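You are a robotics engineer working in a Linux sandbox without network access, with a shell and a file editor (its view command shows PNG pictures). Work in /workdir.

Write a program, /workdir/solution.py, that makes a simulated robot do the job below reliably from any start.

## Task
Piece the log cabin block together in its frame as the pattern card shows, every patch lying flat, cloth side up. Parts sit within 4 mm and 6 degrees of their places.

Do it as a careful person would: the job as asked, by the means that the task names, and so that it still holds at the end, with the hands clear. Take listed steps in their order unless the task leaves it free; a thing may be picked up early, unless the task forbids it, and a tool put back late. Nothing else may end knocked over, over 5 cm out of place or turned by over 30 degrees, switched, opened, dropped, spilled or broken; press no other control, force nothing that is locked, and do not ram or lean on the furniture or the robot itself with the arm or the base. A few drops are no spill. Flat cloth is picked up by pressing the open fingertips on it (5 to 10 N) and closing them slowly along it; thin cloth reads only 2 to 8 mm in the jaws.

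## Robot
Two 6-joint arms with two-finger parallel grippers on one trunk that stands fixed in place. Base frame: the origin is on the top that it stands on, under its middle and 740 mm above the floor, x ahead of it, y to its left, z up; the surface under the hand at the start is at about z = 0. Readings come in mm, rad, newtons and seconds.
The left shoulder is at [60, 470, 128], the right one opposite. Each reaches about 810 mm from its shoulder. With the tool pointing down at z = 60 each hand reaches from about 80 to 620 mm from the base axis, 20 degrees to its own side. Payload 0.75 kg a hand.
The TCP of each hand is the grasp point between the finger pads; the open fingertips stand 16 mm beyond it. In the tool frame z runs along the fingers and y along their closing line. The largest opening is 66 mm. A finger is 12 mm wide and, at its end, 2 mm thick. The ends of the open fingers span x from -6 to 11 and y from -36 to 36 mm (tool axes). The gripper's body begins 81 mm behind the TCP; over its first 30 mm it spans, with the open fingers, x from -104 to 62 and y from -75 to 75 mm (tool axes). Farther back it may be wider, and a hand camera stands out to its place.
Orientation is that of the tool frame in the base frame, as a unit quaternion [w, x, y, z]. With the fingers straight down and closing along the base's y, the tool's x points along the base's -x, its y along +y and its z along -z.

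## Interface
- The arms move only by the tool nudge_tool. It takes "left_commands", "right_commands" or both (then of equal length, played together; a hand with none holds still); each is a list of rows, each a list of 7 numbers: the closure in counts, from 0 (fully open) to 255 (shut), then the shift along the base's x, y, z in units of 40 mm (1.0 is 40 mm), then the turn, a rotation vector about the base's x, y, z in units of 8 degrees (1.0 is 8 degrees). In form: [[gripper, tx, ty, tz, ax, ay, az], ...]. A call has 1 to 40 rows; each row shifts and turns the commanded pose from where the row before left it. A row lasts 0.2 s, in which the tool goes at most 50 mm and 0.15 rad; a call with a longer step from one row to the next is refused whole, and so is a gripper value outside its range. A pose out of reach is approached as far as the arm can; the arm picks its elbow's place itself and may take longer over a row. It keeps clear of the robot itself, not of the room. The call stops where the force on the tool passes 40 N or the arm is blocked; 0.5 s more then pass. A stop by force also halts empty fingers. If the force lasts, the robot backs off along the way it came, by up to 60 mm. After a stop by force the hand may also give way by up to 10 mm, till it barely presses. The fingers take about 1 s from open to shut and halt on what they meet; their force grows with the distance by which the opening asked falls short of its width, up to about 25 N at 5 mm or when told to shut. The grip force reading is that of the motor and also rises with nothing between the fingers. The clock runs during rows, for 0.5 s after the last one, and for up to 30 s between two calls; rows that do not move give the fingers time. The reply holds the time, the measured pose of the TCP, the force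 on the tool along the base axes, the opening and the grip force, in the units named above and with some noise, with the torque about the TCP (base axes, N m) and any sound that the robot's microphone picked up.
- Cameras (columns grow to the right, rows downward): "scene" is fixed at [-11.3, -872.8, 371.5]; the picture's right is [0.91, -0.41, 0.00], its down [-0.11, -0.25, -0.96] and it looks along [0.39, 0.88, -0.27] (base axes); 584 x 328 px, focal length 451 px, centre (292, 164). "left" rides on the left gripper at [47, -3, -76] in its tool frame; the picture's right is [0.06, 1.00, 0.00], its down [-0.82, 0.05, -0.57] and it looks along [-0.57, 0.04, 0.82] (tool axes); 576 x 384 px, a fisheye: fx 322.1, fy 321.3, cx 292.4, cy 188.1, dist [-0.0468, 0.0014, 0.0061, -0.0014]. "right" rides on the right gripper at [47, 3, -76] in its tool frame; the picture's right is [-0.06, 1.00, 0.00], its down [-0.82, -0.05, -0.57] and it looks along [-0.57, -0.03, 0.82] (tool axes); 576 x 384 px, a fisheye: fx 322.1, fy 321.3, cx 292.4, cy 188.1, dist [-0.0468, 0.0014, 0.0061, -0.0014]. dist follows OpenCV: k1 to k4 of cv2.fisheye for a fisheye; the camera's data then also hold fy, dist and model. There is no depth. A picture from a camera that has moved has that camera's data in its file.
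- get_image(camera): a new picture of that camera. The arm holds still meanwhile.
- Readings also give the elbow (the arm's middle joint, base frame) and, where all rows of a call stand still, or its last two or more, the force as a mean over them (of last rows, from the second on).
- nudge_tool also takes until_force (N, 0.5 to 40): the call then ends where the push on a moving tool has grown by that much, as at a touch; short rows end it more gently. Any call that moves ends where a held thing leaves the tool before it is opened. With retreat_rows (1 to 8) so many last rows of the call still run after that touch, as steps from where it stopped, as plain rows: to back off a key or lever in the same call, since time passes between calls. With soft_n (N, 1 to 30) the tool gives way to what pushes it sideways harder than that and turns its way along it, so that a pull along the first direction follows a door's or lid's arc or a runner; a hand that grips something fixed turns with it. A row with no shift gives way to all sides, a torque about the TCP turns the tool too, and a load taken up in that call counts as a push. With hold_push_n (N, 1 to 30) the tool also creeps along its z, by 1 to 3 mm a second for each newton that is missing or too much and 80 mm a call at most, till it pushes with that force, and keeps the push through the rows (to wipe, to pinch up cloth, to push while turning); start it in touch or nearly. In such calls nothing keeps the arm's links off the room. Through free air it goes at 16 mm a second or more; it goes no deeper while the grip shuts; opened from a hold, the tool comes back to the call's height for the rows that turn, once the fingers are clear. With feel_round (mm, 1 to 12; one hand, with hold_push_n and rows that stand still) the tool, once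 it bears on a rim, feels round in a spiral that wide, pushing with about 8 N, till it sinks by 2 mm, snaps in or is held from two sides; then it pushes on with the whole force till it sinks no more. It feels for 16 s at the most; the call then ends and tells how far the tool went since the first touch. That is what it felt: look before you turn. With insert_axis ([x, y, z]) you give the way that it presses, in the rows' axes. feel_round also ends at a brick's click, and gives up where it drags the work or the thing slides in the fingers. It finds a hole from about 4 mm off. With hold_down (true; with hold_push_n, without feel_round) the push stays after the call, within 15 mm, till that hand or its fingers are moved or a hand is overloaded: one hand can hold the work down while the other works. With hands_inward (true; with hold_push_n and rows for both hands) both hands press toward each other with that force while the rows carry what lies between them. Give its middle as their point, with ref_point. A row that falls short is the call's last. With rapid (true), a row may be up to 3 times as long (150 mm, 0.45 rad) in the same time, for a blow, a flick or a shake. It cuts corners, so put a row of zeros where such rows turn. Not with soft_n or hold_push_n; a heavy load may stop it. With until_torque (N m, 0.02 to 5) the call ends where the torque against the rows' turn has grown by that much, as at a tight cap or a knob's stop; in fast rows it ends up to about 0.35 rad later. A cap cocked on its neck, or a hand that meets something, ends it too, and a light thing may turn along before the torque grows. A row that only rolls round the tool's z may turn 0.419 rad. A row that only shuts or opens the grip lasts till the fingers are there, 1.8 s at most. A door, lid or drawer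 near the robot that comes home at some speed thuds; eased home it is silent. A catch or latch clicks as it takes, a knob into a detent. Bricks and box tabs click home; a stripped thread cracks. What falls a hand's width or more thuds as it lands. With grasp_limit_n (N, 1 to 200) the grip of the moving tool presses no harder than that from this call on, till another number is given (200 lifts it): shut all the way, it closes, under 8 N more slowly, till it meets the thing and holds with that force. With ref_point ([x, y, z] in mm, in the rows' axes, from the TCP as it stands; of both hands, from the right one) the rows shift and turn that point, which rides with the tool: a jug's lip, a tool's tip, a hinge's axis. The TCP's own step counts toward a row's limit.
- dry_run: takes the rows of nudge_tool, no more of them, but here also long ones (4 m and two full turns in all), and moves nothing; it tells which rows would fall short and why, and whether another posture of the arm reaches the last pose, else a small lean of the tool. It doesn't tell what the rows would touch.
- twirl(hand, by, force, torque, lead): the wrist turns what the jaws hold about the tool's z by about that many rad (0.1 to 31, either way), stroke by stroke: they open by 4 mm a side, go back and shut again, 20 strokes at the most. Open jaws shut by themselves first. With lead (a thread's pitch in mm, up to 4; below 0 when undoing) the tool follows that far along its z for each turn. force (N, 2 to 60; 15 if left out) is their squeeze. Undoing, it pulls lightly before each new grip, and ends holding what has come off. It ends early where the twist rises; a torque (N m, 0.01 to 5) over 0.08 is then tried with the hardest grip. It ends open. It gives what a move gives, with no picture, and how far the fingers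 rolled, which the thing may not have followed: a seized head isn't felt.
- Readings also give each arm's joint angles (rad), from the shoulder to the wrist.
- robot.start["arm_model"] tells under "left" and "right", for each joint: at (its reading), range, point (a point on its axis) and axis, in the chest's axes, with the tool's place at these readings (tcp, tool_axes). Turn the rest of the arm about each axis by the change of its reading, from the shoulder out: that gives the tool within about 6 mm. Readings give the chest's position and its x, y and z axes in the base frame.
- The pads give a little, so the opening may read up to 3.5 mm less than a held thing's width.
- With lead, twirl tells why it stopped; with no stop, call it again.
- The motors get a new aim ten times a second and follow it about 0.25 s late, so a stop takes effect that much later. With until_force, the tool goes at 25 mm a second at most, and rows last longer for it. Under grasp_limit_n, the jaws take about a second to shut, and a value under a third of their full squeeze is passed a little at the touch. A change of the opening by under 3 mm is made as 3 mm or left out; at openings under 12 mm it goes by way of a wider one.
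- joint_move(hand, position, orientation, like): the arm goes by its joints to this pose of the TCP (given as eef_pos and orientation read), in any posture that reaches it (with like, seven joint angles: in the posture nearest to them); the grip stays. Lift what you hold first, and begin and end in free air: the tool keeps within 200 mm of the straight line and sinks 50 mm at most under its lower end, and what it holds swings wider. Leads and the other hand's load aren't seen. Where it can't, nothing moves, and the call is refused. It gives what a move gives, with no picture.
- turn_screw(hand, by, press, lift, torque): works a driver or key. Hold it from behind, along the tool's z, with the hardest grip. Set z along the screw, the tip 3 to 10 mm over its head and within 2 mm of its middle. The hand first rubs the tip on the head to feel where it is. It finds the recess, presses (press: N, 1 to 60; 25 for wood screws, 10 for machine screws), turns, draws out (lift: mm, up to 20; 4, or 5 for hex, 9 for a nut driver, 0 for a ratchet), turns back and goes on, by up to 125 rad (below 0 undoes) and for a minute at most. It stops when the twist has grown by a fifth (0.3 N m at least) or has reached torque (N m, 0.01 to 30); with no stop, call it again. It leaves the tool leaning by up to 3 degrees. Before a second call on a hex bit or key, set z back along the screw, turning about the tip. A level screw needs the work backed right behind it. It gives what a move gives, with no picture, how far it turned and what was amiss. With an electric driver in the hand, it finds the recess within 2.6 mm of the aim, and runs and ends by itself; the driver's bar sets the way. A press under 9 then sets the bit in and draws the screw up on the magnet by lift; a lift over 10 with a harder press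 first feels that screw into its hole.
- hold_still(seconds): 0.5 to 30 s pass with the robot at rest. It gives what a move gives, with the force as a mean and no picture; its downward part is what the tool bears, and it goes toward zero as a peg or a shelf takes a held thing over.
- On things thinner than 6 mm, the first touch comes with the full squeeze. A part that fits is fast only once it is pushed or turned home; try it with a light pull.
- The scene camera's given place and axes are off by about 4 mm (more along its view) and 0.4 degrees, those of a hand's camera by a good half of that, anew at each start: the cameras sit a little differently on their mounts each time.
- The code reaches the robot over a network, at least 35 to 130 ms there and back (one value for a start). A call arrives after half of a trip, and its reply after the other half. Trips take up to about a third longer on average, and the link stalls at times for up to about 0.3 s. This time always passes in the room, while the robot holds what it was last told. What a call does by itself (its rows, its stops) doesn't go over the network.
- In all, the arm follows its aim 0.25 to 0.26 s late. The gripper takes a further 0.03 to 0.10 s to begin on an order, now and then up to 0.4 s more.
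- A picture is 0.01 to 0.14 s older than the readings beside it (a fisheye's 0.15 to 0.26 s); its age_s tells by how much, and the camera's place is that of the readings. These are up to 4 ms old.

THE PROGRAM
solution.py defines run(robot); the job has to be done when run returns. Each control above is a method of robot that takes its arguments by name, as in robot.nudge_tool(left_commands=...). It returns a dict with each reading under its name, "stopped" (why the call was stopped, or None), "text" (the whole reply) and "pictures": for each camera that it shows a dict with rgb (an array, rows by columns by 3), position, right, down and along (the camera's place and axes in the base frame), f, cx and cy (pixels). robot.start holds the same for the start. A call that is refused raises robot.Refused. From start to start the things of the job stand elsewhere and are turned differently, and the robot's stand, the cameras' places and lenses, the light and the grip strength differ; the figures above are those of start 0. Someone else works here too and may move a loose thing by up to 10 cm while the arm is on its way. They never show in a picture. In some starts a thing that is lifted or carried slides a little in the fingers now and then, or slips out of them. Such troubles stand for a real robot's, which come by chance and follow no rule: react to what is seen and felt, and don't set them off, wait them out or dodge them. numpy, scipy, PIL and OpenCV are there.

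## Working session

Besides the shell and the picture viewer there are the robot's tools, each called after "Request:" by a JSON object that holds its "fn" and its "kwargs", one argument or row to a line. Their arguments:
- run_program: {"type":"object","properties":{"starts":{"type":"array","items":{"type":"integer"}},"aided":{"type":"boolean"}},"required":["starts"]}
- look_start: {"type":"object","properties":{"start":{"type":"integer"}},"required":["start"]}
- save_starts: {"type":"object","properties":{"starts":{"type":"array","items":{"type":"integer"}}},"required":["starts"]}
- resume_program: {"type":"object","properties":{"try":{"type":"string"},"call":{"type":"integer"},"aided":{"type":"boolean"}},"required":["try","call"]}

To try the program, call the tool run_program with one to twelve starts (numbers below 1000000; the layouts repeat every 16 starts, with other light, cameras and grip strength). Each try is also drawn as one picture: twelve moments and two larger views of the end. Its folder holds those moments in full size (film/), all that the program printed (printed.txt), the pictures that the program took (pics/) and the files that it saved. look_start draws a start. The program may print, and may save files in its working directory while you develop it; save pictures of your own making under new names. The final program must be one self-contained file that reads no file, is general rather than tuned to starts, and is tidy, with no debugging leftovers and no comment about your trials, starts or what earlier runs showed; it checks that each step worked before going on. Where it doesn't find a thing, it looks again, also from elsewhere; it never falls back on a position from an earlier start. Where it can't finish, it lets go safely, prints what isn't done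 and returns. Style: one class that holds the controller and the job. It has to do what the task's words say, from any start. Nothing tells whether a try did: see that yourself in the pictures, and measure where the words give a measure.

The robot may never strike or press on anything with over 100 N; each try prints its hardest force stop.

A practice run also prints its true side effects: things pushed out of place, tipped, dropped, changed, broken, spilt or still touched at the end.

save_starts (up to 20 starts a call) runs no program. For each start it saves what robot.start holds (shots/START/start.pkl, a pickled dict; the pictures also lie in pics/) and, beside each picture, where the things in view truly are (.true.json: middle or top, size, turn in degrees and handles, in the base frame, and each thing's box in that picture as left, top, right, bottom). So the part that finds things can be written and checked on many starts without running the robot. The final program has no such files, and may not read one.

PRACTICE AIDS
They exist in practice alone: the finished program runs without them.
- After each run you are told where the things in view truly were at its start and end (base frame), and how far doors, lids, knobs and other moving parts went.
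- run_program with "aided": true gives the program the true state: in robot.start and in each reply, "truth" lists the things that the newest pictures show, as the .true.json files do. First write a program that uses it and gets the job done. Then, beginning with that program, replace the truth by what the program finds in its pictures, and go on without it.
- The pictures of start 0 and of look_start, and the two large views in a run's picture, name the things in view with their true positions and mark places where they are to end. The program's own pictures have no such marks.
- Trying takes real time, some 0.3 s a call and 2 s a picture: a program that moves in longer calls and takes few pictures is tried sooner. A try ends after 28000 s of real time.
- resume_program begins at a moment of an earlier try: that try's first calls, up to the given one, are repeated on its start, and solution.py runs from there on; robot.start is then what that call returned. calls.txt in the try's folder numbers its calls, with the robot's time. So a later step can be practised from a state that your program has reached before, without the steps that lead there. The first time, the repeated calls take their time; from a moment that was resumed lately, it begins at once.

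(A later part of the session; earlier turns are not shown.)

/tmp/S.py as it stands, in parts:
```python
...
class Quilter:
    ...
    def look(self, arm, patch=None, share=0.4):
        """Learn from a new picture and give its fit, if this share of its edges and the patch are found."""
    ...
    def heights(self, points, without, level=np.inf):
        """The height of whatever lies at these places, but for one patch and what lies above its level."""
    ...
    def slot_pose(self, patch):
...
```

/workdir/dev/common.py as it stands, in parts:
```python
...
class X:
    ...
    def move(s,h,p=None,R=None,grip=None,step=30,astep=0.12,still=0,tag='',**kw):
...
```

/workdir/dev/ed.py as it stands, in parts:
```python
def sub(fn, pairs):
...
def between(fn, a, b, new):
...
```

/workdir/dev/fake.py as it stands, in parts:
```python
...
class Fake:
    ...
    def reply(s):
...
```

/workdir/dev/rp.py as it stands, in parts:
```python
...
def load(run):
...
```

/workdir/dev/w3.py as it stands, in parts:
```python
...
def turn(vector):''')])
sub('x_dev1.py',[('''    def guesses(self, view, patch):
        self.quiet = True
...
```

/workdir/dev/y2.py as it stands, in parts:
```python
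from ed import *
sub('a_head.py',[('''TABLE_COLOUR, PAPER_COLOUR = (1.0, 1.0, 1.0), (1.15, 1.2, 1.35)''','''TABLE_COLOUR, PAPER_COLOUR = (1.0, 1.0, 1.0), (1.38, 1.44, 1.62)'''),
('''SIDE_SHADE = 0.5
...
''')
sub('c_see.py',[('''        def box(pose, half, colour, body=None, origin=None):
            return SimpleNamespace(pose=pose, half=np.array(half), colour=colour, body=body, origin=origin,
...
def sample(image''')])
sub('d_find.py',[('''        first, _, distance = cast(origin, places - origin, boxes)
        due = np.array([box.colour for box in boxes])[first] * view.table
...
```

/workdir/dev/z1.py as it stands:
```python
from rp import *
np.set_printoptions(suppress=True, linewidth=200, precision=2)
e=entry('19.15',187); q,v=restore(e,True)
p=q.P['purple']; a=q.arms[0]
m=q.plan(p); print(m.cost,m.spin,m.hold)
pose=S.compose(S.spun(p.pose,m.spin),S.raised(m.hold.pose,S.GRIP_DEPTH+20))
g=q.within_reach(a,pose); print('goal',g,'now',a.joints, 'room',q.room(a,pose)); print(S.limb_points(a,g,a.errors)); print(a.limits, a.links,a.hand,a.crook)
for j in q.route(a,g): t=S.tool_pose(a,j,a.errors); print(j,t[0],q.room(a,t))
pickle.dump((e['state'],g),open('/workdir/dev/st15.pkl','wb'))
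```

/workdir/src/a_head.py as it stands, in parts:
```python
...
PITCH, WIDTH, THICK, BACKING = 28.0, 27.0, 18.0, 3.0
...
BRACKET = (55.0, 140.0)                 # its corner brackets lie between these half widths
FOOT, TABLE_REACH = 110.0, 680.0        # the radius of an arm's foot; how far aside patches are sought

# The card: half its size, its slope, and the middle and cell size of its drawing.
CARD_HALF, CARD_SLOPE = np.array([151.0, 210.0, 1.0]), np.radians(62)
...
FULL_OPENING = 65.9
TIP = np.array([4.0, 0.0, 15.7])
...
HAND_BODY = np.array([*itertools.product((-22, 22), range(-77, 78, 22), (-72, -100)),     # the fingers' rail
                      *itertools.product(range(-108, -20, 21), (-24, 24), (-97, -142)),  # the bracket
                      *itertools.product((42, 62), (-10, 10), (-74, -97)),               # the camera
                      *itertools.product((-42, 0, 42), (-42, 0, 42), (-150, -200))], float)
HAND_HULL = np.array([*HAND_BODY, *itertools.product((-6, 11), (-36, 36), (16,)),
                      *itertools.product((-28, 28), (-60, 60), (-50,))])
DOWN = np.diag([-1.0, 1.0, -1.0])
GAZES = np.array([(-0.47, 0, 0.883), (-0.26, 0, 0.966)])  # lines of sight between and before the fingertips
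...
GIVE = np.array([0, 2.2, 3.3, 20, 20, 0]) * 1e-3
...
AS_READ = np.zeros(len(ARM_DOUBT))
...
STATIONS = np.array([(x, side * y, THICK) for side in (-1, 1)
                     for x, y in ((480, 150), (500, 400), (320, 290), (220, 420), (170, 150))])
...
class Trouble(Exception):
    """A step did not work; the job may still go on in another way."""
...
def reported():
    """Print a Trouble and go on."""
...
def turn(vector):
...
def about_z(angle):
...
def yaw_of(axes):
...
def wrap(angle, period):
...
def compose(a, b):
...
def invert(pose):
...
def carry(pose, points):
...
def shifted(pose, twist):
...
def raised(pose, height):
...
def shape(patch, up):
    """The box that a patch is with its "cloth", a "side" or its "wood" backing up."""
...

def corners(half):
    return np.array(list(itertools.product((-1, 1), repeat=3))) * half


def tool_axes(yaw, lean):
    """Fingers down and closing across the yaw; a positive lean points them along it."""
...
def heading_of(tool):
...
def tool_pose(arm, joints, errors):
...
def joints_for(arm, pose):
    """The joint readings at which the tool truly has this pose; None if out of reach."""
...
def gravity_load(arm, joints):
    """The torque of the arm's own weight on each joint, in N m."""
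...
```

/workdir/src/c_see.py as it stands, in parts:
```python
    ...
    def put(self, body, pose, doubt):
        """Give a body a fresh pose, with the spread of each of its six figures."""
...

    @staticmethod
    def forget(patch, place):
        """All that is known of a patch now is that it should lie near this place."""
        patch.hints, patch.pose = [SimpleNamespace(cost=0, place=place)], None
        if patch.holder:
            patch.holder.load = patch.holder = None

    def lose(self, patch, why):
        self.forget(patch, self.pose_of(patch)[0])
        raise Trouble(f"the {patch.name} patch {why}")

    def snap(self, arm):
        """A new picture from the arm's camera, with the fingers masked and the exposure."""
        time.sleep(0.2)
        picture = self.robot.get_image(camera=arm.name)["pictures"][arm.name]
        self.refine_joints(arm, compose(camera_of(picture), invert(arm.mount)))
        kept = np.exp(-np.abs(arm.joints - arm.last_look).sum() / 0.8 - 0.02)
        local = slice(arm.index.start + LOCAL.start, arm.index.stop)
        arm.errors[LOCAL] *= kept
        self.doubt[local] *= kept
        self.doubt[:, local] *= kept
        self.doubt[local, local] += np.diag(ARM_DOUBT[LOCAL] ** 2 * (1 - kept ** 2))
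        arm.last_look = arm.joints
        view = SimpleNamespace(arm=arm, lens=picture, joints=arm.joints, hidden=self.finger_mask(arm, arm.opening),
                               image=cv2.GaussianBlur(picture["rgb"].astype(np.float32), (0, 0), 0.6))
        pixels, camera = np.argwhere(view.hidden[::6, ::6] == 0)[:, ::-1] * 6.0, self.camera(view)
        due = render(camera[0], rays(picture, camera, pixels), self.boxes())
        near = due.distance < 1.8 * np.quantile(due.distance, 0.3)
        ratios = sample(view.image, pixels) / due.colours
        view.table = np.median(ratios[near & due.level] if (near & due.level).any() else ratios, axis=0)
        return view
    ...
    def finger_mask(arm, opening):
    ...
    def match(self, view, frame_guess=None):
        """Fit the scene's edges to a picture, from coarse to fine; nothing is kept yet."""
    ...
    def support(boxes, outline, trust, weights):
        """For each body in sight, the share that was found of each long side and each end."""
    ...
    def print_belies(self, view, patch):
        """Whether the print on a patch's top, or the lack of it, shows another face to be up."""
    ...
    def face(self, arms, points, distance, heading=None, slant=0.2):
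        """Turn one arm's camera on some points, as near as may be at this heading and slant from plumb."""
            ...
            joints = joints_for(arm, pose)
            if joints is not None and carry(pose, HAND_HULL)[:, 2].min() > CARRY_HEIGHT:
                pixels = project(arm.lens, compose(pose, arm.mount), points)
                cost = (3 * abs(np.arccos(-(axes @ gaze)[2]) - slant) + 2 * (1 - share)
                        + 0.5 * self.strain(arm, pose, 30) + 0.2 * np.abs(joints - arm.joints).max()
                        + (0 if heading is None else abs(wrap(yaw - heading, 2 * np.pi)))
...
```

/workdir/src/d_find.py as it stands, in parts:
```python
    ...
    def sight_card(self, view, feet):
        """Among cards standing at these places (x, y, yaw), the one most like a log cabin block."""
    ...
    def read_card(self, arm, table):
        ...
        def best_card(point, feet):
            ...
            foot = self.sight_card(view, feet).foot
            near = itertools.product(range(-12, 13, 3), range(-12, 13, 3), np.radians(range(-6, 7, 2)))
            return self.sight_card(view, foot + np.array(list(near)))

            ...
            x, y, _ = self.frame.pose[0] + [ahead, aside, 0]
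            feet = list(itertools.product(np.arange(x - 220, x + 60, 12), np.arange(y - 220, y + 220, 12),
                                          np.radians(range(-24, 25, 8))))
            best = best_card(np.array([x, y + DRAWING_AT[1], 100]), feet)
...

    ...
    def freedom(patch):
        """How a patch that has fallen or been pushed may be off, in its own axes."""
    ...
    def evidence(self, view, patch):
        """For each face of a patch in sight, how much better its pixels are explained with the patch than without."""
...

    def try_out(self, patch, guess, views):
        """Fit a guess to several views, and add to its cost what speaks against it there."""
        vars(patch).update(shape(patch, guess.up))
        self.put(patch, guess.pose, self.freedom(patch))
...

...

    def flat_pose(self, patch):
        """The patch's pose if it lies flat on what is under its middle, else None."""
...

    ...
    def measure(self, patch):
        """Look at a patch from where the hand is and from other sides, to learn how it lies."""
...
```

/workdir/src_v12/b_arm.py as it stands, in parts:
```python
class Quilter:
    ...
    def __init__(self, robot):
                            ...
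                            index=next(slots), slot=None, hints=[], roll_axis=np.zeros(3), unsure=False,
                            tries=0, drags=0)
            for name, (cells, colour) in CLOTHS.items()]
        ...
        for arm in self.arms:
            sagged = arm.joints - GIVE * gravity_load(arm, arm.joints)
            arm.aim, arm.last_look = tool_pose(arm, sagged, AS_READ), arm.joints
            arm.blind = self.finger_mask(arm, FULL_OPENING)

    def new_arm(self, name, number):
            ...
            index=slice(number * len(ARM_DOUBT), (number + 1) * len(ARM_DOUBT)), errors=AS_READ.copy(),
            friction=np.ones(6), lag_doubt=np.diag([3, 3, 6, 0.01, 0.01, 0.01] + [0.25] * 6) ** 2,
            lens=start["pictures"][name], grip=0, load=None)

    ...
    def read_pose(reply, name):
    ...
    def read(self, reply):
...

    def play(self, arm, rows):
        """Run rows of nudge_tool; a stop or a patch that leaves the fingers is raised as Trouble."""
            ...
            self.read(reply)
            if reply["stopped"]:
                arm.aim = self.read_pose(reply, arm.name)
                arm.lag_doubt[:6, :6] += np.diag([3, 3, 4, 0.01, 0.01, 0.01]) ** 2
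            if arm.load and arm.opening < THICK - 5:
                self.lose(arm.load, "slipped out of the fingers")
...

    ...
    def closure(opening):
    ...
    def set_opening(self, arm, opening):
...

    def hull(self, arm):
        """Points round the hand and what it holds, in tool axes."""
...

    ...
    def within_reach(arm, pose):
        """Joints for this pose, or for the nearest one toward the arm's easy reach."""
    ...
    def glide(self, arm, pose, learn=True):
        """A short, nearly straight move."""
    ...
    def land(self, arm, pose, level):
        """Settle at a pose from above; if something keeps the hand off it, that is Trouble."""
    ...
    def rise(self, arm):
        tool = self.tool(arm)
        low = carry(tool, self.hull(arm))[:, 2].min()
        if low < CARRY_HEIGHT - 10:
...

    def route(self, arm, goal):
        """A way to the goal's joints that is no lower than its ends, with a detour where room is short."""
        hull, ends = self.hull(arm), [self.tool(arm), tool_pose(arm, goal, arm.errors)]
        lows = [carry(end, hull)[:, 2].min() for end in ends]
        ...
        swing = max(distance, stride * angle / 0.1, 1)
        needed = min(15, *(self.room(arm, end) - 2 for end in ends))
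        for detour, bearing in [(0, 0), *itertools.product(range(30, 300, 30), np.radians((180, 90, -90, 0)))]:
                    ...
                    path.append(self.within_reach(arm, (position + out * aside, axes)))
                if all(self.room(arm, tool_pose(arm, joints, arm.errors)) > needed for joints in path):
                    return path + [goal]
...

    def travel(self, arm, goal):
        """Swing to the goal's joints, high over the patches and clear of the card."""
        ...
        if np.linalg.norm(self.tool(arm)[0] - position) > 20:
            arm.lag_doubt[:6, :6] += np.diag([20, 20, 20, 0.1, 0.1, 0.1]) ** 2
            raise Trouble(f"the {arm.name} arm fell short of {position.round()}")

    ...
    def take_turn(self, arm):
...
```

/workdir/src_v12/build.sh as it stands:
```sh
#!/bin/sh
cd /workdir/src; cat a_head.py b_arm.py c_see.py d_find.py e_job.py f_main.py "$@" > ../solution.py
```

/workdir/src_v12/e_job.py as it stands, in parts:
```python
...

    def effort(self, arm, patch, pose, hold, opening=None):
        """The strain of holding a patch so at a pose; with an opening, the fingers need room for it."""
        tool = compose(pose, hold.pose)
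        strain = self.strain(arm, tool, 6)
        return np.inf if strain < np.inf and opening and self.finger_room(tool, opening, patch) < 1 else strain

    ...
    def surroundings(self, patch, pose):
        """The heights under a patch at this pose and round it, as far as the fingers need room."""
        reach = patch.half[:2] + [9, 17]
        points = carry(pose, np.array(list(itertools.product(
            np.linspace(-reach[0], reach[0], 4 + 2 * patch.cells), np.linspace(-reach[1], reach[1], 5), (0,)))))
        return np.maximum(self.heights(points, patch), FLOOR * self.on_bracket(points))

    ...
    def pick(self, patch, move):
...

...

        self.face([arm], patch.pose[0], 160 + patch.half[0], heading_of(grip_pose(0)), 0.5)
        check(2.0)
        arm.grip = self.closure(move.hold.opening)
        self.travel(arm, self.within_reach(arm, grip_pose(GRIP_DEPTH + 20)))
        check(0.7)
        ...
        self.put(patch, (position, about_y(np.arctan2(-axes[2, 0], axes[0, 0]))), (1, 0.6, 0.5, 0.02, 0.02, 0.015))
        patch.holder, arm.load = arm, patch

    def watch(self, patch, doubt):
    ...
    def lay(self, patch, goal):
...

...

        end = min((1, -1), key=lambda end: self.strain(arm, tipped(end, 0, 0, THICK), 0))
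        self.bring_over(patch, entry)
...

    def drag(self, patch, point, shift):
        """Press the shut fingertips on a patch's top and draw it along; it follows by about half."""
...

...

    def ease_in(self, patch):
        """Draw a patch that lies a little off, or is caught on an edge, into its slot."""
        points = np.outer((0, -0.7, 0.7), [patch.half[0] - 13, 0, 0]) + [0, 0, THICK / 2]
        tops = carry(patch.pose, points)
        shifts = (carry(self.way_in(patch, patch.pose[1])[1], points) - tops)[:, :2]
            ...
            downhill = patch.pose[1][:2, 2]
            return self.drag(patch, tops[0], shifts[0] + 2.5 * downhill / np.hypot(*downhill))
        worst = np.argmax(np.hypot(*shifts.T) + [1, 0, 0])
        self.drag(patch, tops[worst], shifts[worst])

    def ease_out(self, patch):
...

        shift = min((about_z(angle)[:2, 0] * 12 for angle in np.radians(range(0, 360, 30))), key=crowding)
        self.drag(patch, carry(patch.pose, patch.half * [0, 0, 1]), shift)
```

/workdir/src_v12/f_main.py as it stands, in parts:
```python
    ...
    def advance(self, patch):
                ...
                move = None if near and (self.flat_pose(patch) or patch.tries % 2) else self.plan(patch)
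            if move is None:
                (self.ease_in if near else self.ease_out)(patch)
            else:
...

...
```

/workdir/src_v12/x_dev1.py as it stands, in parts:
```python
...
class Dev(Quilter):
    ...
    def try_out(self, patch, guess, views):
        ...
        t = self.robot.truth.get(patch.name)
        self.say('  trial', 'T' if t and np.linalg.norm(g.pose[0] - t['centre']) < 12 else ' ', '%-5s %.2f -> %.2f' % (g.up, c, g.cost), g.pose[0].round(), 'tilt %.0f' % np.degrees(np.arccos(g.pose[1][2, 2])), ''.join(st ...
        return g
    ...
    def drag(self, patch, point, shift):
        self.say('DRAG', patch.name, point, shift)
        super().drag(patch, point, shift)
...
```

```bash
cd /workdir/dev; cat > e1.py <<'P'
from ed import *
between('d_find.py','    def try_out(self','    def flat_pose','''    def try_out(self, patch, up, pose, views):
        """Fit a patch with this face up to several views: what speaks against it there, and its pose."""
        vars(patch).update(shape(patch, up))
        self.put(patch, pose, self.freedom(patch))
        shares = []
        for view in views:
            fit = self.match(view)
            patch.pose = shifted(patch.pose, fit.change[patch.index])
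            self.doubt[patch.index, patch.index] = fit.doubt[patch.index, patch.index]
            shares += [share for share in fit.support.get(patch.name, []) if share is not None]
        bottom = carry(patch.pose, lattice(np.linspace(-1, 1, 9), (-1, 0, 1), -1) * (patch.half - [4, 4, 0]))
        gaps = bottom[:, 2] - self.heights(bottom, patch, patch.pose[0][2])
        gains, weights = np.transpose([(0, 0.5)] + [face for view in views for face in self.evidence(view, patch)])
        cost = (RARITY[up] + 1 - sum(shares) / max(len(shares), 6) - 0.5 * np.average(gains, weights=weights)
                + 0.04 * min(np.maximum(-gaps - 2, 0).mean(), 8) + 0.01 * max(gaps.min() - 3, 0)
                + 0.4 * np.mean([self.print_belies(view, patch) for view in views])
                + 0.15 * (up == "side" and patch.pose[1][:, 0] @ patch.roll_axis < 0))
        pose, patch.pose = patch.pose, None
        return SimpleNamespace(cost=cost, up=up, pose=pose)

    def trials(self, patch, point, views):
        """Try a patch in its slot and wherever the views suggest; on its side it may face either way, and lean."""
        def alike(a, b):
            return (a.up == b.up and np.allclose(a.pose[0], b.pose[0], atol=4)
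                    and abs(wrap(yaw_of(a.pose[1]) - yaw_of(b.pose[1]), np.pi)) < 0.05)

        yield self.try_out(patch, "cloth", self.slot_pose(patch), views)
        tried, top = [], np.array([0, 0, WIDTH / 2])
        for i, view in enumerate(views):
            guesses = self.guesses(view, patch, point)
            for guess in guesses + self.guesses(view, patch, point, [guesses[0].pose]):
                if guess.cost < 1.4 and not any(alike(guess, other) for other in tried):
                    tried.append(guess)
                    for roll, spin in lattice((0, -0.7, 0.7), (0, np.pi)) if guess.up == "side" else [(0, 0)]:
                        axes = about_z(spin) @ turn([roll, 0, 0])
                        pose = compose(guess.pose, (top - axes @ top, axes))
                        yield self.try_out(patch, guess.up, pose, views[i:] + views[:i])

    def identify(self, patch, point, veer, limit):
        """Look at a place from three sides, and take up the trial that these views bear out best."""
        views = [self.snap(self.face(self.arms, point, 220 + patch.half[0], veer + step, 0.35))
                 for step in (-2.1, 0, 2.1)]
        best = SimpleNamespace(cost=np.inf)
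        for trial in self.trials(patch, point, views):
            best = min(best, trial, key=by_cost)
            if best.up == "cloth" and best.cost < 0.15:
                break
        if best.cost < limit:
            vars(patch).update(shape(patch, best.up), roll_axis=np.zeros(3))
            self.put(patch, best.pose, 0)
            with reported():
                self.measure(patch)
        return patch.pose is not None

    def find(self, patch):
        """Search for a patch where it was or seemed to be, then all over the table; then again, less strictly."""
        hints = sorted(patch.hints, key=by_cost)[:2]
        for veer, gate, limit in ((0.0, 1.0, 0.45), (1.0, 1.3, 0.56)):
            for hint in hints:
                if self.identify(patch, hint.place, veer, limit):
                    return
            for station in STATIONS:
                view = self.snap(self.face(self.arms, station, 380, 2 * veer or None))
                guess = self.guesses(view, patch, station)[0]
                if guess.cost < gate and self.identify(patch, guess.pose[0], veer, limit):
                    return
        patch.hints, patch.tries = hints, patch.tries + 8
        raise Trouble(f"the {patch.name} patch is not found")

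''')
sub('a_head.py',[
('''def corners(half):
    return np.array(list(itertools.product((-1, 1), repeat=3))) * half
''','''def lattice(*values):
    """Every combination of one value from each list, as the rows of an array."""
    return np.array(list(itertools.product(*map(np.atleast_1d, values))), float)


def corners(half):
    return CORNERS * half


@lru_cache(None)
def hand_hull(opening):
    """Points round the hand at this opening, in tool axes."""
    finger = FINGER_HULL + [0, opening / 2, 0]
    return np.vstack([HAND_BODY, finger, finger * [1, -1, 1]])
'''),
('''HAND_HULL = np.array([*HAND_BODY, *itertools.product((-6, 11), (-36, 36), (16,)),
                      *itertools.product((-28, 28), (-60, 60), (-50,))])
''','''FINGER_HULL = np.array([(-2, 3, 16), (10, 3, 16), (-14, 15, -17), (20, 15, -17), (-28, 27, -50), (28, 27, -50)])
CORNERS = np.array(list(itertools.product((-1, 1), repeat=3)))
'''),
('''FOOT, TABLE_REACH = 110.0, 680.0        # the radius of an arm's foot; how far aside patches are sought
''','''FOOT, FOOT_HEIGHT = 115.0, 85.0         # the hand has to stay out of this cylinder round an arm's foot
TABLE_REACH = 680.0                     # how far aside patches are sought
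RARITY = {"cloth": 0.0, "wood": 0.15, "side": 0.2}  # what speaks against each face being up
'''),
])
between('b_arm.py','    def hull(self','    @staticmethod\n    def within_reach','''    @staticmethod
    def hull(arm, opening):
        """Points round the hand and what it holds, in tool axes."""
        hand = hand_hull(round(opening))
        return np.vstack([hand, carry(arm.load.pose, corners(arm.load.half))]) if arm.load else hand

    def room(self, arm, pose, opening):
        """How far the hand at this pose keeps from the card, the trunk and the arms' feet."""
        points = carry(pose, self.hull(arm, opening))
        if self.card is None:
            to_card = 470 + 0.5 * points[:, 2] - points[:, 0]
        else:
            x, y, z = carry(invert(self.card), points).T
            to_card = np.max([np.abs(y) - CARD_HALF[1] - 15, x - CARD_HALF[0] - 15, z], axis=0)
        posts = np.array([(0, 0)] + [other.shoulder[:2] for other in self.arms])
        to_posts = np.linalg.norm(points[:, None, :2] - posts, axis=-1)
        to_feet = np.maximum(to_posts[:, 1:] - FOOT, points[:, 2:] - FOOT_HEIGHT)
        return min(to_card.min(), to_posts.min() - 55, to_feet.min())

    def strain(self, arm, pose, opening, room=6):
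        """How awkward a pose is for the arm, if it can be had with this much room at all."""
        joints = joints_for(arm, raised(pose, 15))
        free = -np.inf if joints is None else self.room(arm, pose, opening)
        if free < room:
            return np.inf
        excess = [(0.75 + arm.crook - joints[2]) / 0.3, (abs(joints[3]) - 1.0) / 0.5, (0.8 - joints[4]) / 0.3,
                  (abs(joints[5]) - 2.5) / 0.4, (30 - free) / 15]
        return np.square(np.maximum(excess, 0)).sum() + 0.02 * abs(joints[5])

''')
sub('b_arm.py',[
('carry(tool, self.hull(arm))','carry(tool, self.hull(arm, arm.opening))'),
('hull, ends = self.hull(arm), [','hull, ends = self.hull(arm, arm.opening), ['),
('self.room(arm, end) - 2','self.room(arm, end, arm.opening) - 2'),
('self.room(arm, tool_pose(arm, joints, arm.errors)) > needed','self.room(arm, tool_pose(arm, joints, arm.errors), arm.opening) > needed'),
('''            arm.lag_doubt[:6, :6] += np.diag([20, 20, 20, 0.1, 0.1, 0.1]) ** 2
''','''            self.aim_afresh(arm)
'''),
('''            if reply["stopped"]:
                arm.aim = self.read_pose(reply, arm.name)
                arm.lag_doubt[:6, :6] += np.diag([3, 3, 4, 0.01, 0.01, 0.01]) ** 2
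''','''            if reply["stopped"]:
                arm.aim = self.read_pose(reply, arm.name)
                arm.lag_doubt[:6, :6] += np.diag([3, 3, 4, 0.01, 0.01, 0.01]) ** 2
'''),
('''    def play(self, arm, rows):''','''    @staticmethod
    def aim_afresh(arm):
        """Take the commanded pose to be where the arm is, but for its sag."""
        arm.aim = tool_pose(arm, arm.joints - GIVE * gravity_load(arm, arm.joints), AS_READ)
        arm.lag_doubt = np.diag([3, 3, 6, 0.01, 0.01, 0.01] + [0.25] * 6) ** 2

    def play(self, arm, rows):'''),
])
sub('a_head.py',[
('''            sagged = arm.joints - GIVE * gravity_load(arm, arm.joints)
            arm.aim, arm.last_look = tool_pose(arm, sagged, AS_READ), arm.joints
            arm.blind = self.finger_mask(arm, FULL_OPENING)
''','''            self.aim_afresh(arm)
            arm.last_look, arm.blind = arm.joints, self.finger_mask(arm, FULL_OPENING)
'''),
('''            friction=np.ones(6), lag_doubt=np.diag([3, 3, 6, 0.01, 0.01, 0.01] + [0.25] * 6) ** 2,
            lens=start["pictures"][name], grip=0, load=None)''','''            friction=np.ones(6), lens=start["pictures"][name], grip=0, load=None)'''),
('tries=0, drags=0)','tries=0, drags=0, balks=0)'),
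])
sub('c_see.py',[('carry(pose, HAND_HULL)','carry(pose, hand_hull(FULL_OPENING))'),('self.strain(arm, pose, 30)','self.strain(arm, pose, FULL_OPENING, 30)')])
sub('x_dev1.py',[('''    def try_out(self, patch, guess, views):
        self.hush, c = True, guess.cost
        g = super().try_out(patch, guess, views)''','''    def try_out(self, patch, up, pose, views):
        self.hush, c = True, 0
        g = super().try_out(patch, up, pose, views)'''),(""", ''.join(str(min(9, int(s * 10))) for s in g.shares), 'gap %.0f bel %.1f' % (g.gap, g.belied))""",')')])
P
python3 e1.py; ./key.sh 018_start0 1300 1900 | grep -n "purple\|teal" | head -50
```

```text
1:[3893 #1306] MEASURED purple cloth est [304.1 6.4 17.3] yaw -89.3 tilt 0.7 off [-1.1 0.6] | true [302, 5, 17] 90 tilt 0
2:[3893 #1306] DRAG purple [304.19 6.34 26.33] [ 0.43 -0.19]
3:[3914 #1319] MEASURED purple cloth est [304.1 5.7 17.2] yaw -89.5 tilt 1.6 off [-1.2 -0.2] | true [303, 4, 17] 90 tilt 0
4:[3914 #1319] ==== purple no plan
5:[3914 #1319] DRAG purple [304.33 5.67 26.21] [1.16 2.04]
6:[3939 #1332] MEASURED purple cloth est [304.9 6.6 17.4] yaw -89.4 tilt 1.6 off [-0.3 0.7] | true [304, 6, 17] 90 tilt 0
7:[3939 #1332] DRAG purple [304.66 6.55 26.36] [-4.06 0.86]
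8:[3967 #1346] MEASURED purple cloth est [304 7.4 17.4] yaw -89.4 tilt 0.2 off [-1.2 1.5] | true [303, 6, 17] 90 tilt 0
9:[3967 #1346] ==== purple no plan
10:[3967 #1346] DRAG purple [304.03 7.39 26.41] [-2.25 2.85]
11:[3990 #1359] MEASURED purple cloth est [303.1 7.4 17 ] yaw -89.3 tilt 2.4 off [-2.2 1.5] | true [302, 6, 17] 90 tilt 0
12:[3990 #1359] DRAG purple [303.43 7.31 25.97] [2.03 0.24]
13:[4013 #1372] MEASURED purple cloth est [304.8 5.7 17.5] yaw -89.4 tilt 0.5 off [-0.5 -0.2] | true [303, 4, 17] 90 tilt 0
14:[4013 #1372] ==== purple no plan
15:[4013 #1372] DRAG purple [304.78 5.65 26.5 ] [-1.31 -0.04]
16:[4036 #1385] MEASURED purple cloth est [303.9 5.3 17.3] yaw -89.5 tilt 2.1 off [-1.4 -0.6] | true [303, 4, 17] 90 tilt 0
37:[4308 #1551] ==== teal right cost 0 lay lean 0 [ 4 0 16.7] 46 [333 6 17] 0.3s
39:PRINT the teal patch slipped out of the fingers
40:[4326 #1560] IDENTIFY teal [ 534 -270 64] 0
43:[4369 #1570] MEASURED teal cloth est [ 534.5 -269.6 9 ] yaw 81.4 tilt 0 | true [531, -273, 9] -99 tilt 0
44:[4369 #1570] ==== teal right cost 0 lay lean 0 [ 4 0 16.7] 46 [333 6 17] 0.3s
45:[4411 #1597] MEASURED teal cloth est [336.2 7.2 17.4] yaw 89.5 tilt 0 off [2.9 0.9] | true [335, 5, 17] -91 tilt 0
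50:[4449 #1620] DRAG teal [335.87 7.26 26.39] [-0.36 1.2 ]
51:[4465 #1631] MEASURED teal cloth est [336.6 8.4 17.4] yaw 89.2 tilt 0 off [3.3 2.1] | true [336, 7, 17] -91 tilt 0
52:[4465 #1631] DRAG teal [336.63 8.38 26.41] [-1.13 0.09]
53:[4486 #1643] MEASURED teal cloth est [336.8 8.4 17.4] yaw 89.6 tilt 0 off [3.5 2.1] | true [336, 7, 17] -91 tilt 0
54:[4486 #1643] DRAG teal [336.83 8.42 26.41] [-1.32 0.05]
55:[4503 #1654] MEASURED teal cloth est [336.5 8.5 17.4] yaw 89.4 tilt 0 off [3.2 2.2] | true [336, 7, 17] -91 tilt 0
56:[4503 #1654] DRAG teal [336.51 8.5 26.43] [-1 -0.03]
57:[4518 #1665] MEASURED teal cloth est [337.3 8.4 17.4] yaw 88.9 tilt 0 off [3.9 2.1] | true [336, 7, 17] -91 tilt 0
58:[4518 #1665] DRAG teal [337.26 8.41 26.4 ] [-1.75 0.05]
59:[4539 #1676] MEASURED teal cloth est [336 8.1 17.4] yaw 90.6 tilt 0 off [2.7 1.8] | true [336, 6, 17] -91 tilt 0
82:PRINT Not in place: purple, orangeTraceback (most recent call last):
  File "/workdir/dev/e1.py", line 154, in <module>
    sub('a_head.py',[
    ~~~^^^^^^^^^^^^^^
    ('''            sagged = arm.joints - GIVE * gravity_load(arm, arm.joints)
    ^^^^^^^^^^^^^^^^^^^^^^^^^^^^^^^^^^^^^^^^^^^^^^^^^^^^^^^^^^^^^^^^^^^^^^^^^^
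    ...<7 lines>...
    ('tries=0, drags=0)','tries=0, drags=0, balks=0)'),
    ^^^^^^^^^^^^^^^^^^^^^^^^^^^^^^^^^^^^^^^^^^^^^^^^^^^
    ])
    ^^
  File "/workdir/dev/ed.py", line 4, in sub
    assert s.count(a)==1,(fn,a,s.count(a))
           ^^^^^^^^^^^^^
AssertionError: ('/workdir/src/a_head.py', '            sagged = arm.joints - GIVE * gravity_load(arm, arm.joints)\n            arm.aim, arm.last_look = tool_pose(arm, sagged, AS_READ), arm.joints\n            arm.blind = self.finger_mask(arm, FULL_OPENING)\n', 0)
```

```bash
cd /workdir/dev; cat > e2.py <<'P'
from ed import *
s=open('e1.py').read(); i=s.index("sub('a_head.py',[\n('''            sagged"); exec(s[i:].replace("'a_head.py'","'b_arm.py'",1))
sub('e_job.py',[
('''    def effort(self, arm, patch, pose, hold, opening=None):
        """The strain of holding a patch so at a pose; with an opening, the fingers need room for it."""
        tool = compose(pose, hold.pose)
        strain = self.strain(arm, tool, 6)
''','''    def effort(self, arm, patch, pose, hold, opening=None):
        """The strain of holding a patch so at a pose; with an opening, the fingers need room for it."""
        tool = compose(pose, hold.pose)
        strain = self.strain(arm, tool, opening or FULL_OPENING)
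'''),
('self.strain(arm, tipped(end, 0, 0, THICK), 0))','self.strain(arm, tipped(end, 0, 0, THICK), WIDTH, 0))'),
('''        self.face([arm], patch.pose[0], 160 + patch.half[0], heading_of(grip_pose(0)), 0.5)
        check(2.0)
        arm.grip = self.closure(move.hold.opening)
''','''        patch.balks += 1
        self.face([arm], patch.pose[0], 160 + patch.half[0], heading_of(grip_pose(0)), 0.5)
        check(2.0)
        self.set_opening(arm, move.hold.opening)
'''),
('''        patch.holder, arm.load = arm, patch
''','''        patch.holder, patch.balks, arm.load = arm, 0, patch
'''),
])
between('e_job.py','    def drag(self','    def ease_in','''    def drag(self, patch, points, shift):
        """Press the shut fingertips on the easiest of these points of a patch's top, and draw it along."""
        options = []
        for arm, point, (yaw, lean) in itertools.product(
                self.arms, points, np.radians(lattice(range(0, 360, 30), range(-20, 21, 10)))):
            axes = tool_axes(yaw, lean)
            pose = point - np.r_[shift / 2, 0] - axes @ TIP, axes
            cost = (self.strain(arm, pose, 0) + (lean / 0.26) ** 2 + np.linalg.norm(point - points[0]) / 40
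                    + (arm is not self.active) + 0.2 * abs(wrap(yaw - heading_of(self.tool(arm)), 2 * np.pi)))
            options.append((cost, arm, pose))
        cost, arm, pose = min(options, key=lambda option: option[0])
        patch.balks = 0
        if cost == np.inf:
            raise Trouble(f"no hand reaches the {patch.name} patch")
        self.take_turn(arm)
        self.rise(arm)
        self.set_opening(arm, 0)
        self.travel(arm, self.within_reach(arm, raised(pose, 35)))
        self.look(arm)
        patch.unsure, patch.drags = True, patch.drags + 1
        self.land(arm, raised(pose, 5), 1.5)
        # The patch follows the fingertips by less than half of their way.
        for step in (np.zeros(2), 2 * shift):
            self.glide(arm, shifted(pose, np.r_[step, -4, 0, 0, 0]), learn=False)
        patch.pose = shifted(patch.pose, np.r_[0.8 * shift, 0, 0, 0, 0])
        self.glide(arm, raised(self.tool(arm), 12), learn=False)
        self.rise(arm)

''')
sub('e_job.py',[
('return self.drag(patch, tops[0], shifts[0]','return self.drag(patch, tops[:1], shifts[0]'),
('self.drag(patch, tops[worst], shifts[worst])','self.drag(patch, tops[[worst]], shifts[worst])'),
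('''        points = np.outer((0, -0.7, 0.7), [patch.half[0] - 13, 0, 0]) + [0, 0, THICK / 2]
''','''        points = self.press_points(patch)
'''),
('self.drag(patch, carry(patch.pose, patch.half * [0, 0, 1]), shift)','self.drag(patch, carry(patch.pose, self.press_points(patch)), shift)'),
('''    def ease_in(self''','''    @staticmethod
    def press_points(patch):
        """The middle of a patch's top and a point toward each end, in its own axes."""
        return lattice(np.array([0, -0.7, 0.7]) * (patch.half[0] - 13), 0, patch.half[2])

    def ease_in(self'''),
])
sub('f_main.py',[('''            if move is None:
''','''            if move is None or patch.balks > 1:
''')])
sub('x_dev1.py',[("self.say('DRAG', patch.name, point, shift)","self.say('DRAG', patch.name, point[0], shift)")])
P
python3 e2.py; cd ../src; grep -n "self.strain\|np.array(list(itertools.product" [a-f]_*.py x_*.py | cut -c1-190
```

```text
a_head.py:57:CORNERS = np.array(list(itertools.product((-1, 1), repeat=3)))
a_head.py:187:    return np.array(list(itertools.product(*map(np.atleast_1d, values))), float)
c_see.py:254:                        + 0.5 * self.strain(arm, pose, FULL_OPENING, 30) + 0.2 * np.abs(joints - arm.joints).max()
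d_find.py:81:        cells = np.array(list(itertools.product(across, across, (0,))))
d_find.py:291:        rim = np.array(list(itertools.product(np.linspace(-1, 1, 5), (-1, 1), (1,))))
e_job.py:36:        strain = self.strain(arm, tool, opening or FULL_OPENING)
e_job.py:62:        points = carry(pose, np.array(list(itertools.product(
e_job.py:274:        end = min((1, -1), key=lambda end: self.strain(arm, tipped(end, 0, 0, THICK), WIDTH, 0))
e_job.py:299:            cost = (self.strain(arm, pose, 0) + (lean / 0.26) ** 2 + np.linalg.norm(point - points[0]) / 40
x_run6.py:22:            if self.strain(arm, self.holding(patch, pose, 40), 10) < np.inf:
```

```bash
cd /workdir/dev; cat > e3.py <<'P'
from ed import *
sub('d_find.py',[('np.array(list(itertools.product(across, across, (0,))))','lattice(across, across, 0)'),
('''        rim = np.array(list(itertools.product(np.linspace(-1, 1, 5), (-1, 1), (1,))))
        return carry(patch.pose, rim * (patch.half + [6, 6, 0]))''','''        return carry(patch.pose, lattice(np.linspace(-1, 1, 5), (-1, 1), 1) * (patch.half + [6, 6, 0]))'''),
('''            near = itertools.product(range(-12, 13, 3), range(-12, 13, 3), np.radians(range(-6, 7, 2)))
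            return self.sight_card(view, foot + np.array(list(near)))''','''            near = lattice(range(-12, 13, 3), range(-12, 13, 3), np.radians(range(-6, 7, 2)))
            return self.sight_card(view, foot + near)'''),
('''            feet = list(itertools.product(np.arange(x - 220, x + 60, 12), np.arange(y - 220, y + 220, 12),
                                          np.radians(range(-24, 25, 8))))''','''            feet = [x, y, 0] + lattice(range(-220, 60, 12), range(-220, 220, 12), np.radians(range(-24, 25, 8)))'''),
])
sub('e_job.py',[('''        reach = patch.half[:2] + [9, 17]
        points = carry(pose, np.array(list(itertools.product(
            np.linspace(-reach[0], reach[0], 4 + 2 * patch.cells), np.linspace(-reach[1], reach[1], 5), (0,)))))
''','''        grid = lattice(np.linspace(-1, 1, 4 + 2 * patch.cells), np.linspace(-1, 1, 5), 0)
        points = carry(pose, grid * (patch.half + [9, 17, 0]))
''')])
sub('x_run6.py',[('self.holding(patch, pose, 40), 10)','self.holding(patch, pose, 40), 30, 10)')])
P
python3 e3.py; cd ../src; ./build.sh x_dev1.py x_run2.py; cd ../dev; python3 z1.py 2>&1 | head -3 | cut -c1-200
```

```text
Traceback (most recent call last):
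  File "/workdir/dev/z1.py", line 5, in <module>
    m=q.plan(p); print(m.cost,m.spin,m.hold)
```

Request:
{"fn": "run_program", "kwargs": {
  "starts": [15,47,27,18],
  "aided": true
}}

```text
start 15: the program ran to its end; ended at 1078 s after 570 calls; force stops 0; side effects: none; picture: runs/023_start15/film.png
truly, at the start (base frame, mm): red patch square middle [447.0, 376.0, 9.0], turned -75.0 degrees; cream patch square middle [534.0, -354.0, 9.0], turned -141.0 degrees; yellow patch strip middle [534.0, 251.0, 9.0], turned -63.0 degrees; green patch strip middle [475.0, -355.0, 9.0], turned 65.0 degrees; teal patch strip middle [209.0, -366.0, 9.0], turned -86.0 degrees; pink patch strip middle [544.0, 373.0, 9.0], turned 165.0 degrees; white patch strip middle [243.0, -162.0, 9.0], turned -17.0 degrees; blue patch strip middle [158.0, 30.0, 9.0], turned -78.0 degrees; purple patch strip middle [190.0, 420.0, 9.0], turned 76.0 degrees; orange patch strip middle [380.0, -339.0, 9.0], turned 82.0 degrees; beige patch strip middle [325.0, 284.0, 9.0], turned 26.0 degrees; brown patch strip middle [314.0, -227.0, 9.0], turned -2.0 degrees; black patch strip middle [261.0, 187.0, 9.0], turned -175.0 degrees; block frame middle [360.0, 5.0, 9.0], turned -90.0 degrees; pattern card middle [686.0, 10.0, 133.0], turned -92.0 degrees
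truly, at the end (base frame, mm): red patch square middle [363.0, 5.0, 17.0], turned -90.0 degrees; cream patch square middle [361.0, -25.0, 17.0], turned -87.0 degrees; yellow patch strip middle [391.0, -10.0, 17.0], turned -90.0 degrees; green patch strip middle [374.0, 35.0, 17.0], turned 180.0 degrees; teal patch strip middle [332.0, 6.0, 17.0], turned 90.0 degrees; pink patch strip middle [363.0, -53.0, 17.0], turned 0.0 degrees; white patch strip middle [418.0, -8.0, 17.0], turned -90.0 degrees; blue patch strip middle [376.0, 63.0, 17.0], turned 0.0 degrees; purple patch strip middle [304.0, 3.0, 17.0], turned -90.0 degrees; orange patch strip middle [362.0, -80.0, 17.0], turned 0.0 degrees; beige patch strip middle [446.0, -9.0, 17.0], turned 90.0 degrees; brown patch strip middle [372.0, 90.0, 17.0], turned -180.0 degrees; black patch strip middle [276.0, 4.0, 17.0], turned 91.0 degrees
the cream patch is not where it was
The block is pieced together.

start 47: the program ran to its end; ended at 1236 s after 685 calls; force stops 0; side effects: none; picture: runs/023_start47/film.png
truly, at the start (base frame, mm): red patch square middle [447.0, 376.0, 9.0], turned -75.0 degrees; cream patch square middle [534.0, -354.0, 9.0], turned -141.0 degrees; yellow patch strip middle [534.0, 251.0, 9.0], turned -63.0 degrees; green patch strip middle [475.0, -355.0, 9.0], turned 65.0 degrees; teal patch strip middle [209.0, -366.0, 9.0], turned -86.0 degrees; pink patch strip middle [544.0, 373.0, 9.0], turned 165.0 degrees; white patch strip middle [243.0, -162.0, 9.0], turned -17.0 degrees; blue patch strip middle [158.0, 30.0, 9.0], turned -78.0 degrees; purple patch strip middle [190.0, 420.0, 9.0], turned 76.0 degrees; orange patch strip middle [380.0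, -339.0, 9.0], turned 82.0 degrees; beige patch strip middle [325.0, 284.0, 9.0], turned 26.0 degrees; brown patch strip middle [314.0, -227.0, 9.0], turned -2.0 degrees; black patch strip middle [261.0, 187.0, 9.0], turned -175.0 degrees; block frame middle [360.0, 5.0, 9.0], turned -90.0 degrees; pattern card middle [686.0, 10.0, 133.0], turned -92.0 degrees
truly, at the end (base frame, mm): red patch square middle [360.0, 4.0, 17.0], turned 92.0 degrees; cream patch square middle [360.0, -25.0, 17.0], turned -88.0 degrees; yellow patch strip middle [390.0, -9.0, 17.0], turned 90.0 degrees; green patch strip middle [374.0, 35.0, 17.0], turned 179.0 degrees; teal patch strip middle [330.0, 4.0, 17.0], turned 90.0 degrees; pink patch strip middle [361.0, -53.0, 17.0], turned 0.0 degrees; white patch strip middle [418.0, -9.0, 17.0], turned -89.0 degrees; blue patch strip middle [374.0, 63.0, 17.0], turned 0.0 degrees; purple patch strip middle [303.0, 6.0, 17.0], turned -90.0 degrees; orange patch strip middle [361.0, -81.0, 17.0], turned 0.0 degrees; beige patch strip middle [446.0, -10.0, 17.0], turned 90.0 degrees; brown patch strip middle [272.0, -283.0, 9.0], turned -7.0 degrees; black patch strip middle [276.0, 4.0, 17.0], turned 90.0 degrees
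Not in place: brown

start 27: the program ran to its end; ended at 1262 s after 644 calls; force stops 0; side effects: none; picture: runs/023_start27/film.png
truly, at the start (base frame, mm): red patch square middle [438.0, 290.0, 9.0], turned -129.0 degrees; cream patch square middle [208.0, -292.0, 9.0], turned 173.0 degrees; yellow patch strip middle [486.0, 203.0, 9.0], turned 82.0 degrees; green patch strip middle [313.0, -413.0, 9.0], turned -22.0 degrees; teal patch strip middle [412.0, -224.0, 9.0], turned 27.0 degrees; pink patch strip middle [516.0, 356.0, 9.0], turned -18.0 degrees; white patch strip middle [264.0, -244.0, 9.0], turned 5.0 degrees; blue patch strip middle [155.0, 291.0, 9.0], turned -173.0 degrees; purple patch strip middle [224.0, 436.0, 9.0], turned 43.0 degrees; orange patch strip middle [512.0, -409.0, 9.0], turned -102.0 degrees; beige patch strip middle [199.0, 206.0, 9.0], turned 170.0 degrees; brown patch strip middle [435.0, -356.0, 9.0], turned -98.0 degrees; black patch strip middle [359.0, 137.0, 9.0], turned 4.0 degrees; block frame middle [360.0, -45.0, 9.0], turned -90.0 degrees; pattern card middle [655.0, 58.0, 133.0], turned -88.0 degrees
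truly, at the end (base frame, mm): red patch square middle [360.0, -46.0, 17.0], turned 2.0 degrees; cream patch square middle [360.0, -75.0, 17.0], turned 180.0 degrees; yellow patch strip middle [390.0, -59.0, 17.0], turned -90.0 degrees; green patch strip middle [374.0, -14.0, 17.0], turned -180.0 degrees; teal patch strip middle [332.0, -43.0, 17.0], turned 90.0 degrees; pink patch strip middle [360.0, -102.0, 17.0], turned 180.0 degrees; white patch strip middle [418.0, -59.0, 17.0], turned -90.0 degrees; blue patch strip middle [376.0, 14.0, 17.0], turned 0.0 degrees; purple patch strip middle [304.0, -43.0, 17.0], turned -90.0 degrees; orange patch strip middle [360.0, -130.0, 17.0], turned 180.0 degrees; beige patch strip middle [446.0, -58.0, 17.0], turned -90.0 degrees; brown patch strip middle [374.0, 41.0, 17.0], turned 0.0 degrees; black patch strip middle [275.0, -44.0, 17.0], turned -90.0 degrees
the purple patch slipped out of the fingers
the purple patch slipped out of the fingers
the white patch slipped out of the fingers
The block is pieced together.

start 18: the program ran to its end; ended at 809 s after 485 calls; force stops 0; side effects: none; picture: runs/023_start18/film.png
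truly, at the start (base frame, mm): red patch square middle [386.0, 418.0, 9.0], turned 39.0 degrees; cream patch square middle [299.0, -179.0, 9.0], turned 119.0 degrees; yellow patch strip middle [591.0, 325.0, 9.0], turned 85.0 degrees; green patch strip middle [517.0, -371.0, 9.0], turned 89.0 degrees; teal patch strip middle [460.0, -395.0, 9.0], turned 95.0 degrees; pink patch strip middle [423.0, 282.0, 9.0], turned 155.0 degrees; white patch strip middle [140.0, -99.0, 9.0], turned -81.0 degrees; blue patch strip middle [217.0, 229.0, 9.0], turned 12.0 degrees; purple patch strip middle [263.0, 397.0, 9.0], turned -137.0 degrees; orange patch strip middle [276.0, -322.0, 9.0], turned -103.0 degrees; beige patch strip middle [231.0, 299.0, 9.0], turned -4.0 degrees; brown patch strip middle [429.0, -260.0, 9.0], turned 170.0 degrees; black patch strip middle [394.0, 197.0, 9.0], turned 1.0 degrees; block frame middle [360.0, 5.0, 9.0], turned -90.0 degrees; pattern card middle [687.0, -35.0, 133.0], turned -96.0 degrees
truly, at the end (base frame, mm): red patch square middle [361.0, 5.0, 17.0], turned 2.0 degrees; cream patch square middle [360.0, -25.0, 17.0], turned -180.0 degrees; yellow patch strip middle [390.0, -9.0, 17.0], turned -89.0 degrees; green patch strip middle [374.0, 33.0, 17.0], turned 180.0 degrees; teal patch strip middle [330.0, 4.0, 17.0], turned 90.0 degrees; pink patch strip middle [362.0, -53.0, 17.0], turned 0.0 degrees; white patch strip middle [418.0, -10.0, 17.0], turned 90.0 degrees; blue patch strip middle [375.0, 61.0, 17.0], turned 0.0 degrees; purple patch strip middle [303.0, 5.0, 17.0], turned 90.0 degrees; orange patch strip middle [360.0, -80.0, 17.0], turned -180.0 degrees; beige patch strip middle [446.0, -8.0, 17.0],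 turned 90.0 degrees; brown patch strip middle [373.0, 90.0, 17.0], turned 0.0 degrees; black patch strip middle [275.0, 5.0, 17.0], turned -90.0 degrees
The block is pieced together.
```

```bash
cd /workdir/dev; ./key.sh 023_start47 | grep -n -A1 "brown\|DRAG" | head -50; echo; ./key.sh 023_start15 | grep "purple" | head -20
```

```text
7:[176 #83] ==== brown no plan
8:[176 #83] DRAG brown [ 316.61 -223.43 17.9 ] [10.39 -6 ]
9:[201 #95] MEASURED brown cloth est [ 334.8 -229.4 9 ] yaw -0.9 tilt 0 | true [332, -233, 9] -1 tilt 0
10:[201 #95] ==== brown no plan
11:[201 #95] DRAG brown [ 334.77 -229.41 18.01] [-12 0]
12:[224 #107] MEASURED brown cloth est [ 315.2 -230.4 9 ] yaw -0.7 tilt 0 | true [312, -233, 9] -1 tilt 0
13:[224 #107] ==== brown no plan
14:[224 #107] DRAG brown [ 315.24 -230.39 18.03] [12 0]
15:[242 #118] MEASURED brown cloth est [ 335.4 -226.6 9 ] yaw -0.4 tilt 0 | true [333, -230, 9] -1 tilt 0
16:[242 #118] ==== brown no plan
17:[242 #118] DRAG brown [ 335.36 -226.57 18.02] [-10.39 -6 ]
18:[273 #132] MEASURED brown cloth est [ 317.1 -236.5 9 ] yaw -0.5 tilt 0 | true [314, -239, 9] -1 tilt 0
19:[273 #132] ==== brown no plan
20:[273 #132] DRAG brown [ 317.07 -236.47 18 ] [10.39 6 ]
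21:[294 #145] MEASURED brown cloth est [ 335.9 -223 9 ] yaw -0.3 tilt 0 | true [334, -226, 9] 0 tilt 0
22:[294 #145] ==== brown no plan
23:[294 #145] DRAG brown [ 335.94 -222.99 18.02] [-10.39 -6 ]
24:[326 #161] MEASURED brown cloth est [ 320 -232.8 9 ] yaw -0.4 tilt 0 | true [317, -236, 9] -1 tilt 0
25:[326 #161] ==== brown no plan
26:[326 #161] DRAG brown [ 319.98 -232.76 18 ] [12 0]
27:[345 #172] MEASURED brown cloth est [ 341 -228.5 9 ] yaw 0.2 tilt 0 | true [339, -232, 9] 0 tilt 0
28:[345 #172] ==== brown no plan
29:[345 #172] DRAG brown [ 340.98 -228.5 18.04] [-12 0]
30:[376 #186] MEASURED brown cloth est [ 325.5 -228.9 9 ] yaw 0 tilt 0 | true [323, -232, 9] 0 tilt 0
31:[376 #186] ==== brown no plan
32:[376 #186] DRAG brown [ 325.45 -228.95 18 ] [-12 0]
33:[395 #197] MEASURED brown cloth est [ 304.7 -228.2 9 ] yaw -0 tilt 0 | true [302, -231, 9] 0 tilt 0
34:[395 #197] ==== brown no plan
35:[395 #197] DRAG brown [ 304.67 -228.2 18.01] [12 0]
36:[426 #211] MEASURED brown cloth est [ 317.6 -223.5 11.6] yaw 2.1 tilt 8.3 | true [323, -227, 9] 0 tilt 0
37:[426 #211] ==== brown no plan
38:[426 #211] DRAG brown [ 316.29 -223.49 20.51] [ -6 -10.39]
39:[445 #222] MEASURED brown cloth est [ 321.7 -232.3 9 ] yaw 0.8 tilt 0 | true [319, -236, 9] 0 tilt 0
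40:[445 #222] ==== brown no plan
41:[445 #222] DRAG brown [ 321.72 -232.27 17.97] [-12 0]
42:[464 #233] MEASURED brown cloth est [ 304.8 -232.4 9 ] yaw 0.1 tilt 0 | true [302, -235, 9] 0 tilt 0
43:[464 #233] ==== brown no plan
44:[464 #233] DRAG brown [ 304.77 -232.36 17.99] [12 0]
45:[487 #245] MEASURED brown cloth est [ 325.5 -228.5 9 ] yaw 0.9 tilt 0 | true [323, -232, 9] 1 tilt 0
46:[487 #245] ==== brown no plan
47:[487 #245] DRAG brown [ 325.52 -228.55 18.01] [-10.39 -6 ]
48:[506 #256] MEASURED brown cloth est [ 310.9 -237.6 9 ] yaw 0.4 tilt 0 | true [308, -241, 9] 0 tilt 0
49:[506 #256] ==== brown no plan
50:[506 #256] DRAG brown [ 310.92 -237.64 18.01] [10.39 6 ]
51:[525 #268] MEASURED brown cloth est [ 330.8 -225 9 ] yaw 0.5 tilt 0.1 | true [329, -228, 9] 0 tilt 0
52:[525 #268] ==== brown no plan
53:[525 #268] DRAG brown [ 330.83 -224.96 18 ] [-10.39 -6 ]
54:[548 #280] MEASURED brown cloth est [ 315.4 -234.9 9 ] yaw 0.4 tilt 0 | true [313, -238, 9] 0 tilt 0
55:[548 #280] ==== brown no plan
56:[548 #280] DRAG brown [ 315.42 -234.85 18.01] [12 0]

[385 #205] ==== purple no plan
[385 #205] DRAG purple [190.16 420.89 18.12] [10.39 -6 ]
[412 #219] MEASURED purple cloth est [207 410 9] yaw 75.8 tilt 0 | true [207, 410, 9] 76 tilt 0
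[412 #219] ==== purple left cost 8.3 lay lean -20 [33.13 0 15.07] 35 [306 6 17] 0.9s
[462 #245] MEASURED purple cloth est [305.5 6.1 17 ] yaw 90.5 tilt 0 off [-0.4 0.4] | true [304, 5, 17] -90 tilt 0
[462 #245] DRAG purple [305.48 6.09 26.03] [ 0.08 -0.44]
[482 #258] MEASURED purple cloth est [307.3 3.4 17.1] yaw 90.6 tilt 0 off [ 1.4 -2.2] | true [305, 3, 17] -90 tilt 0
```

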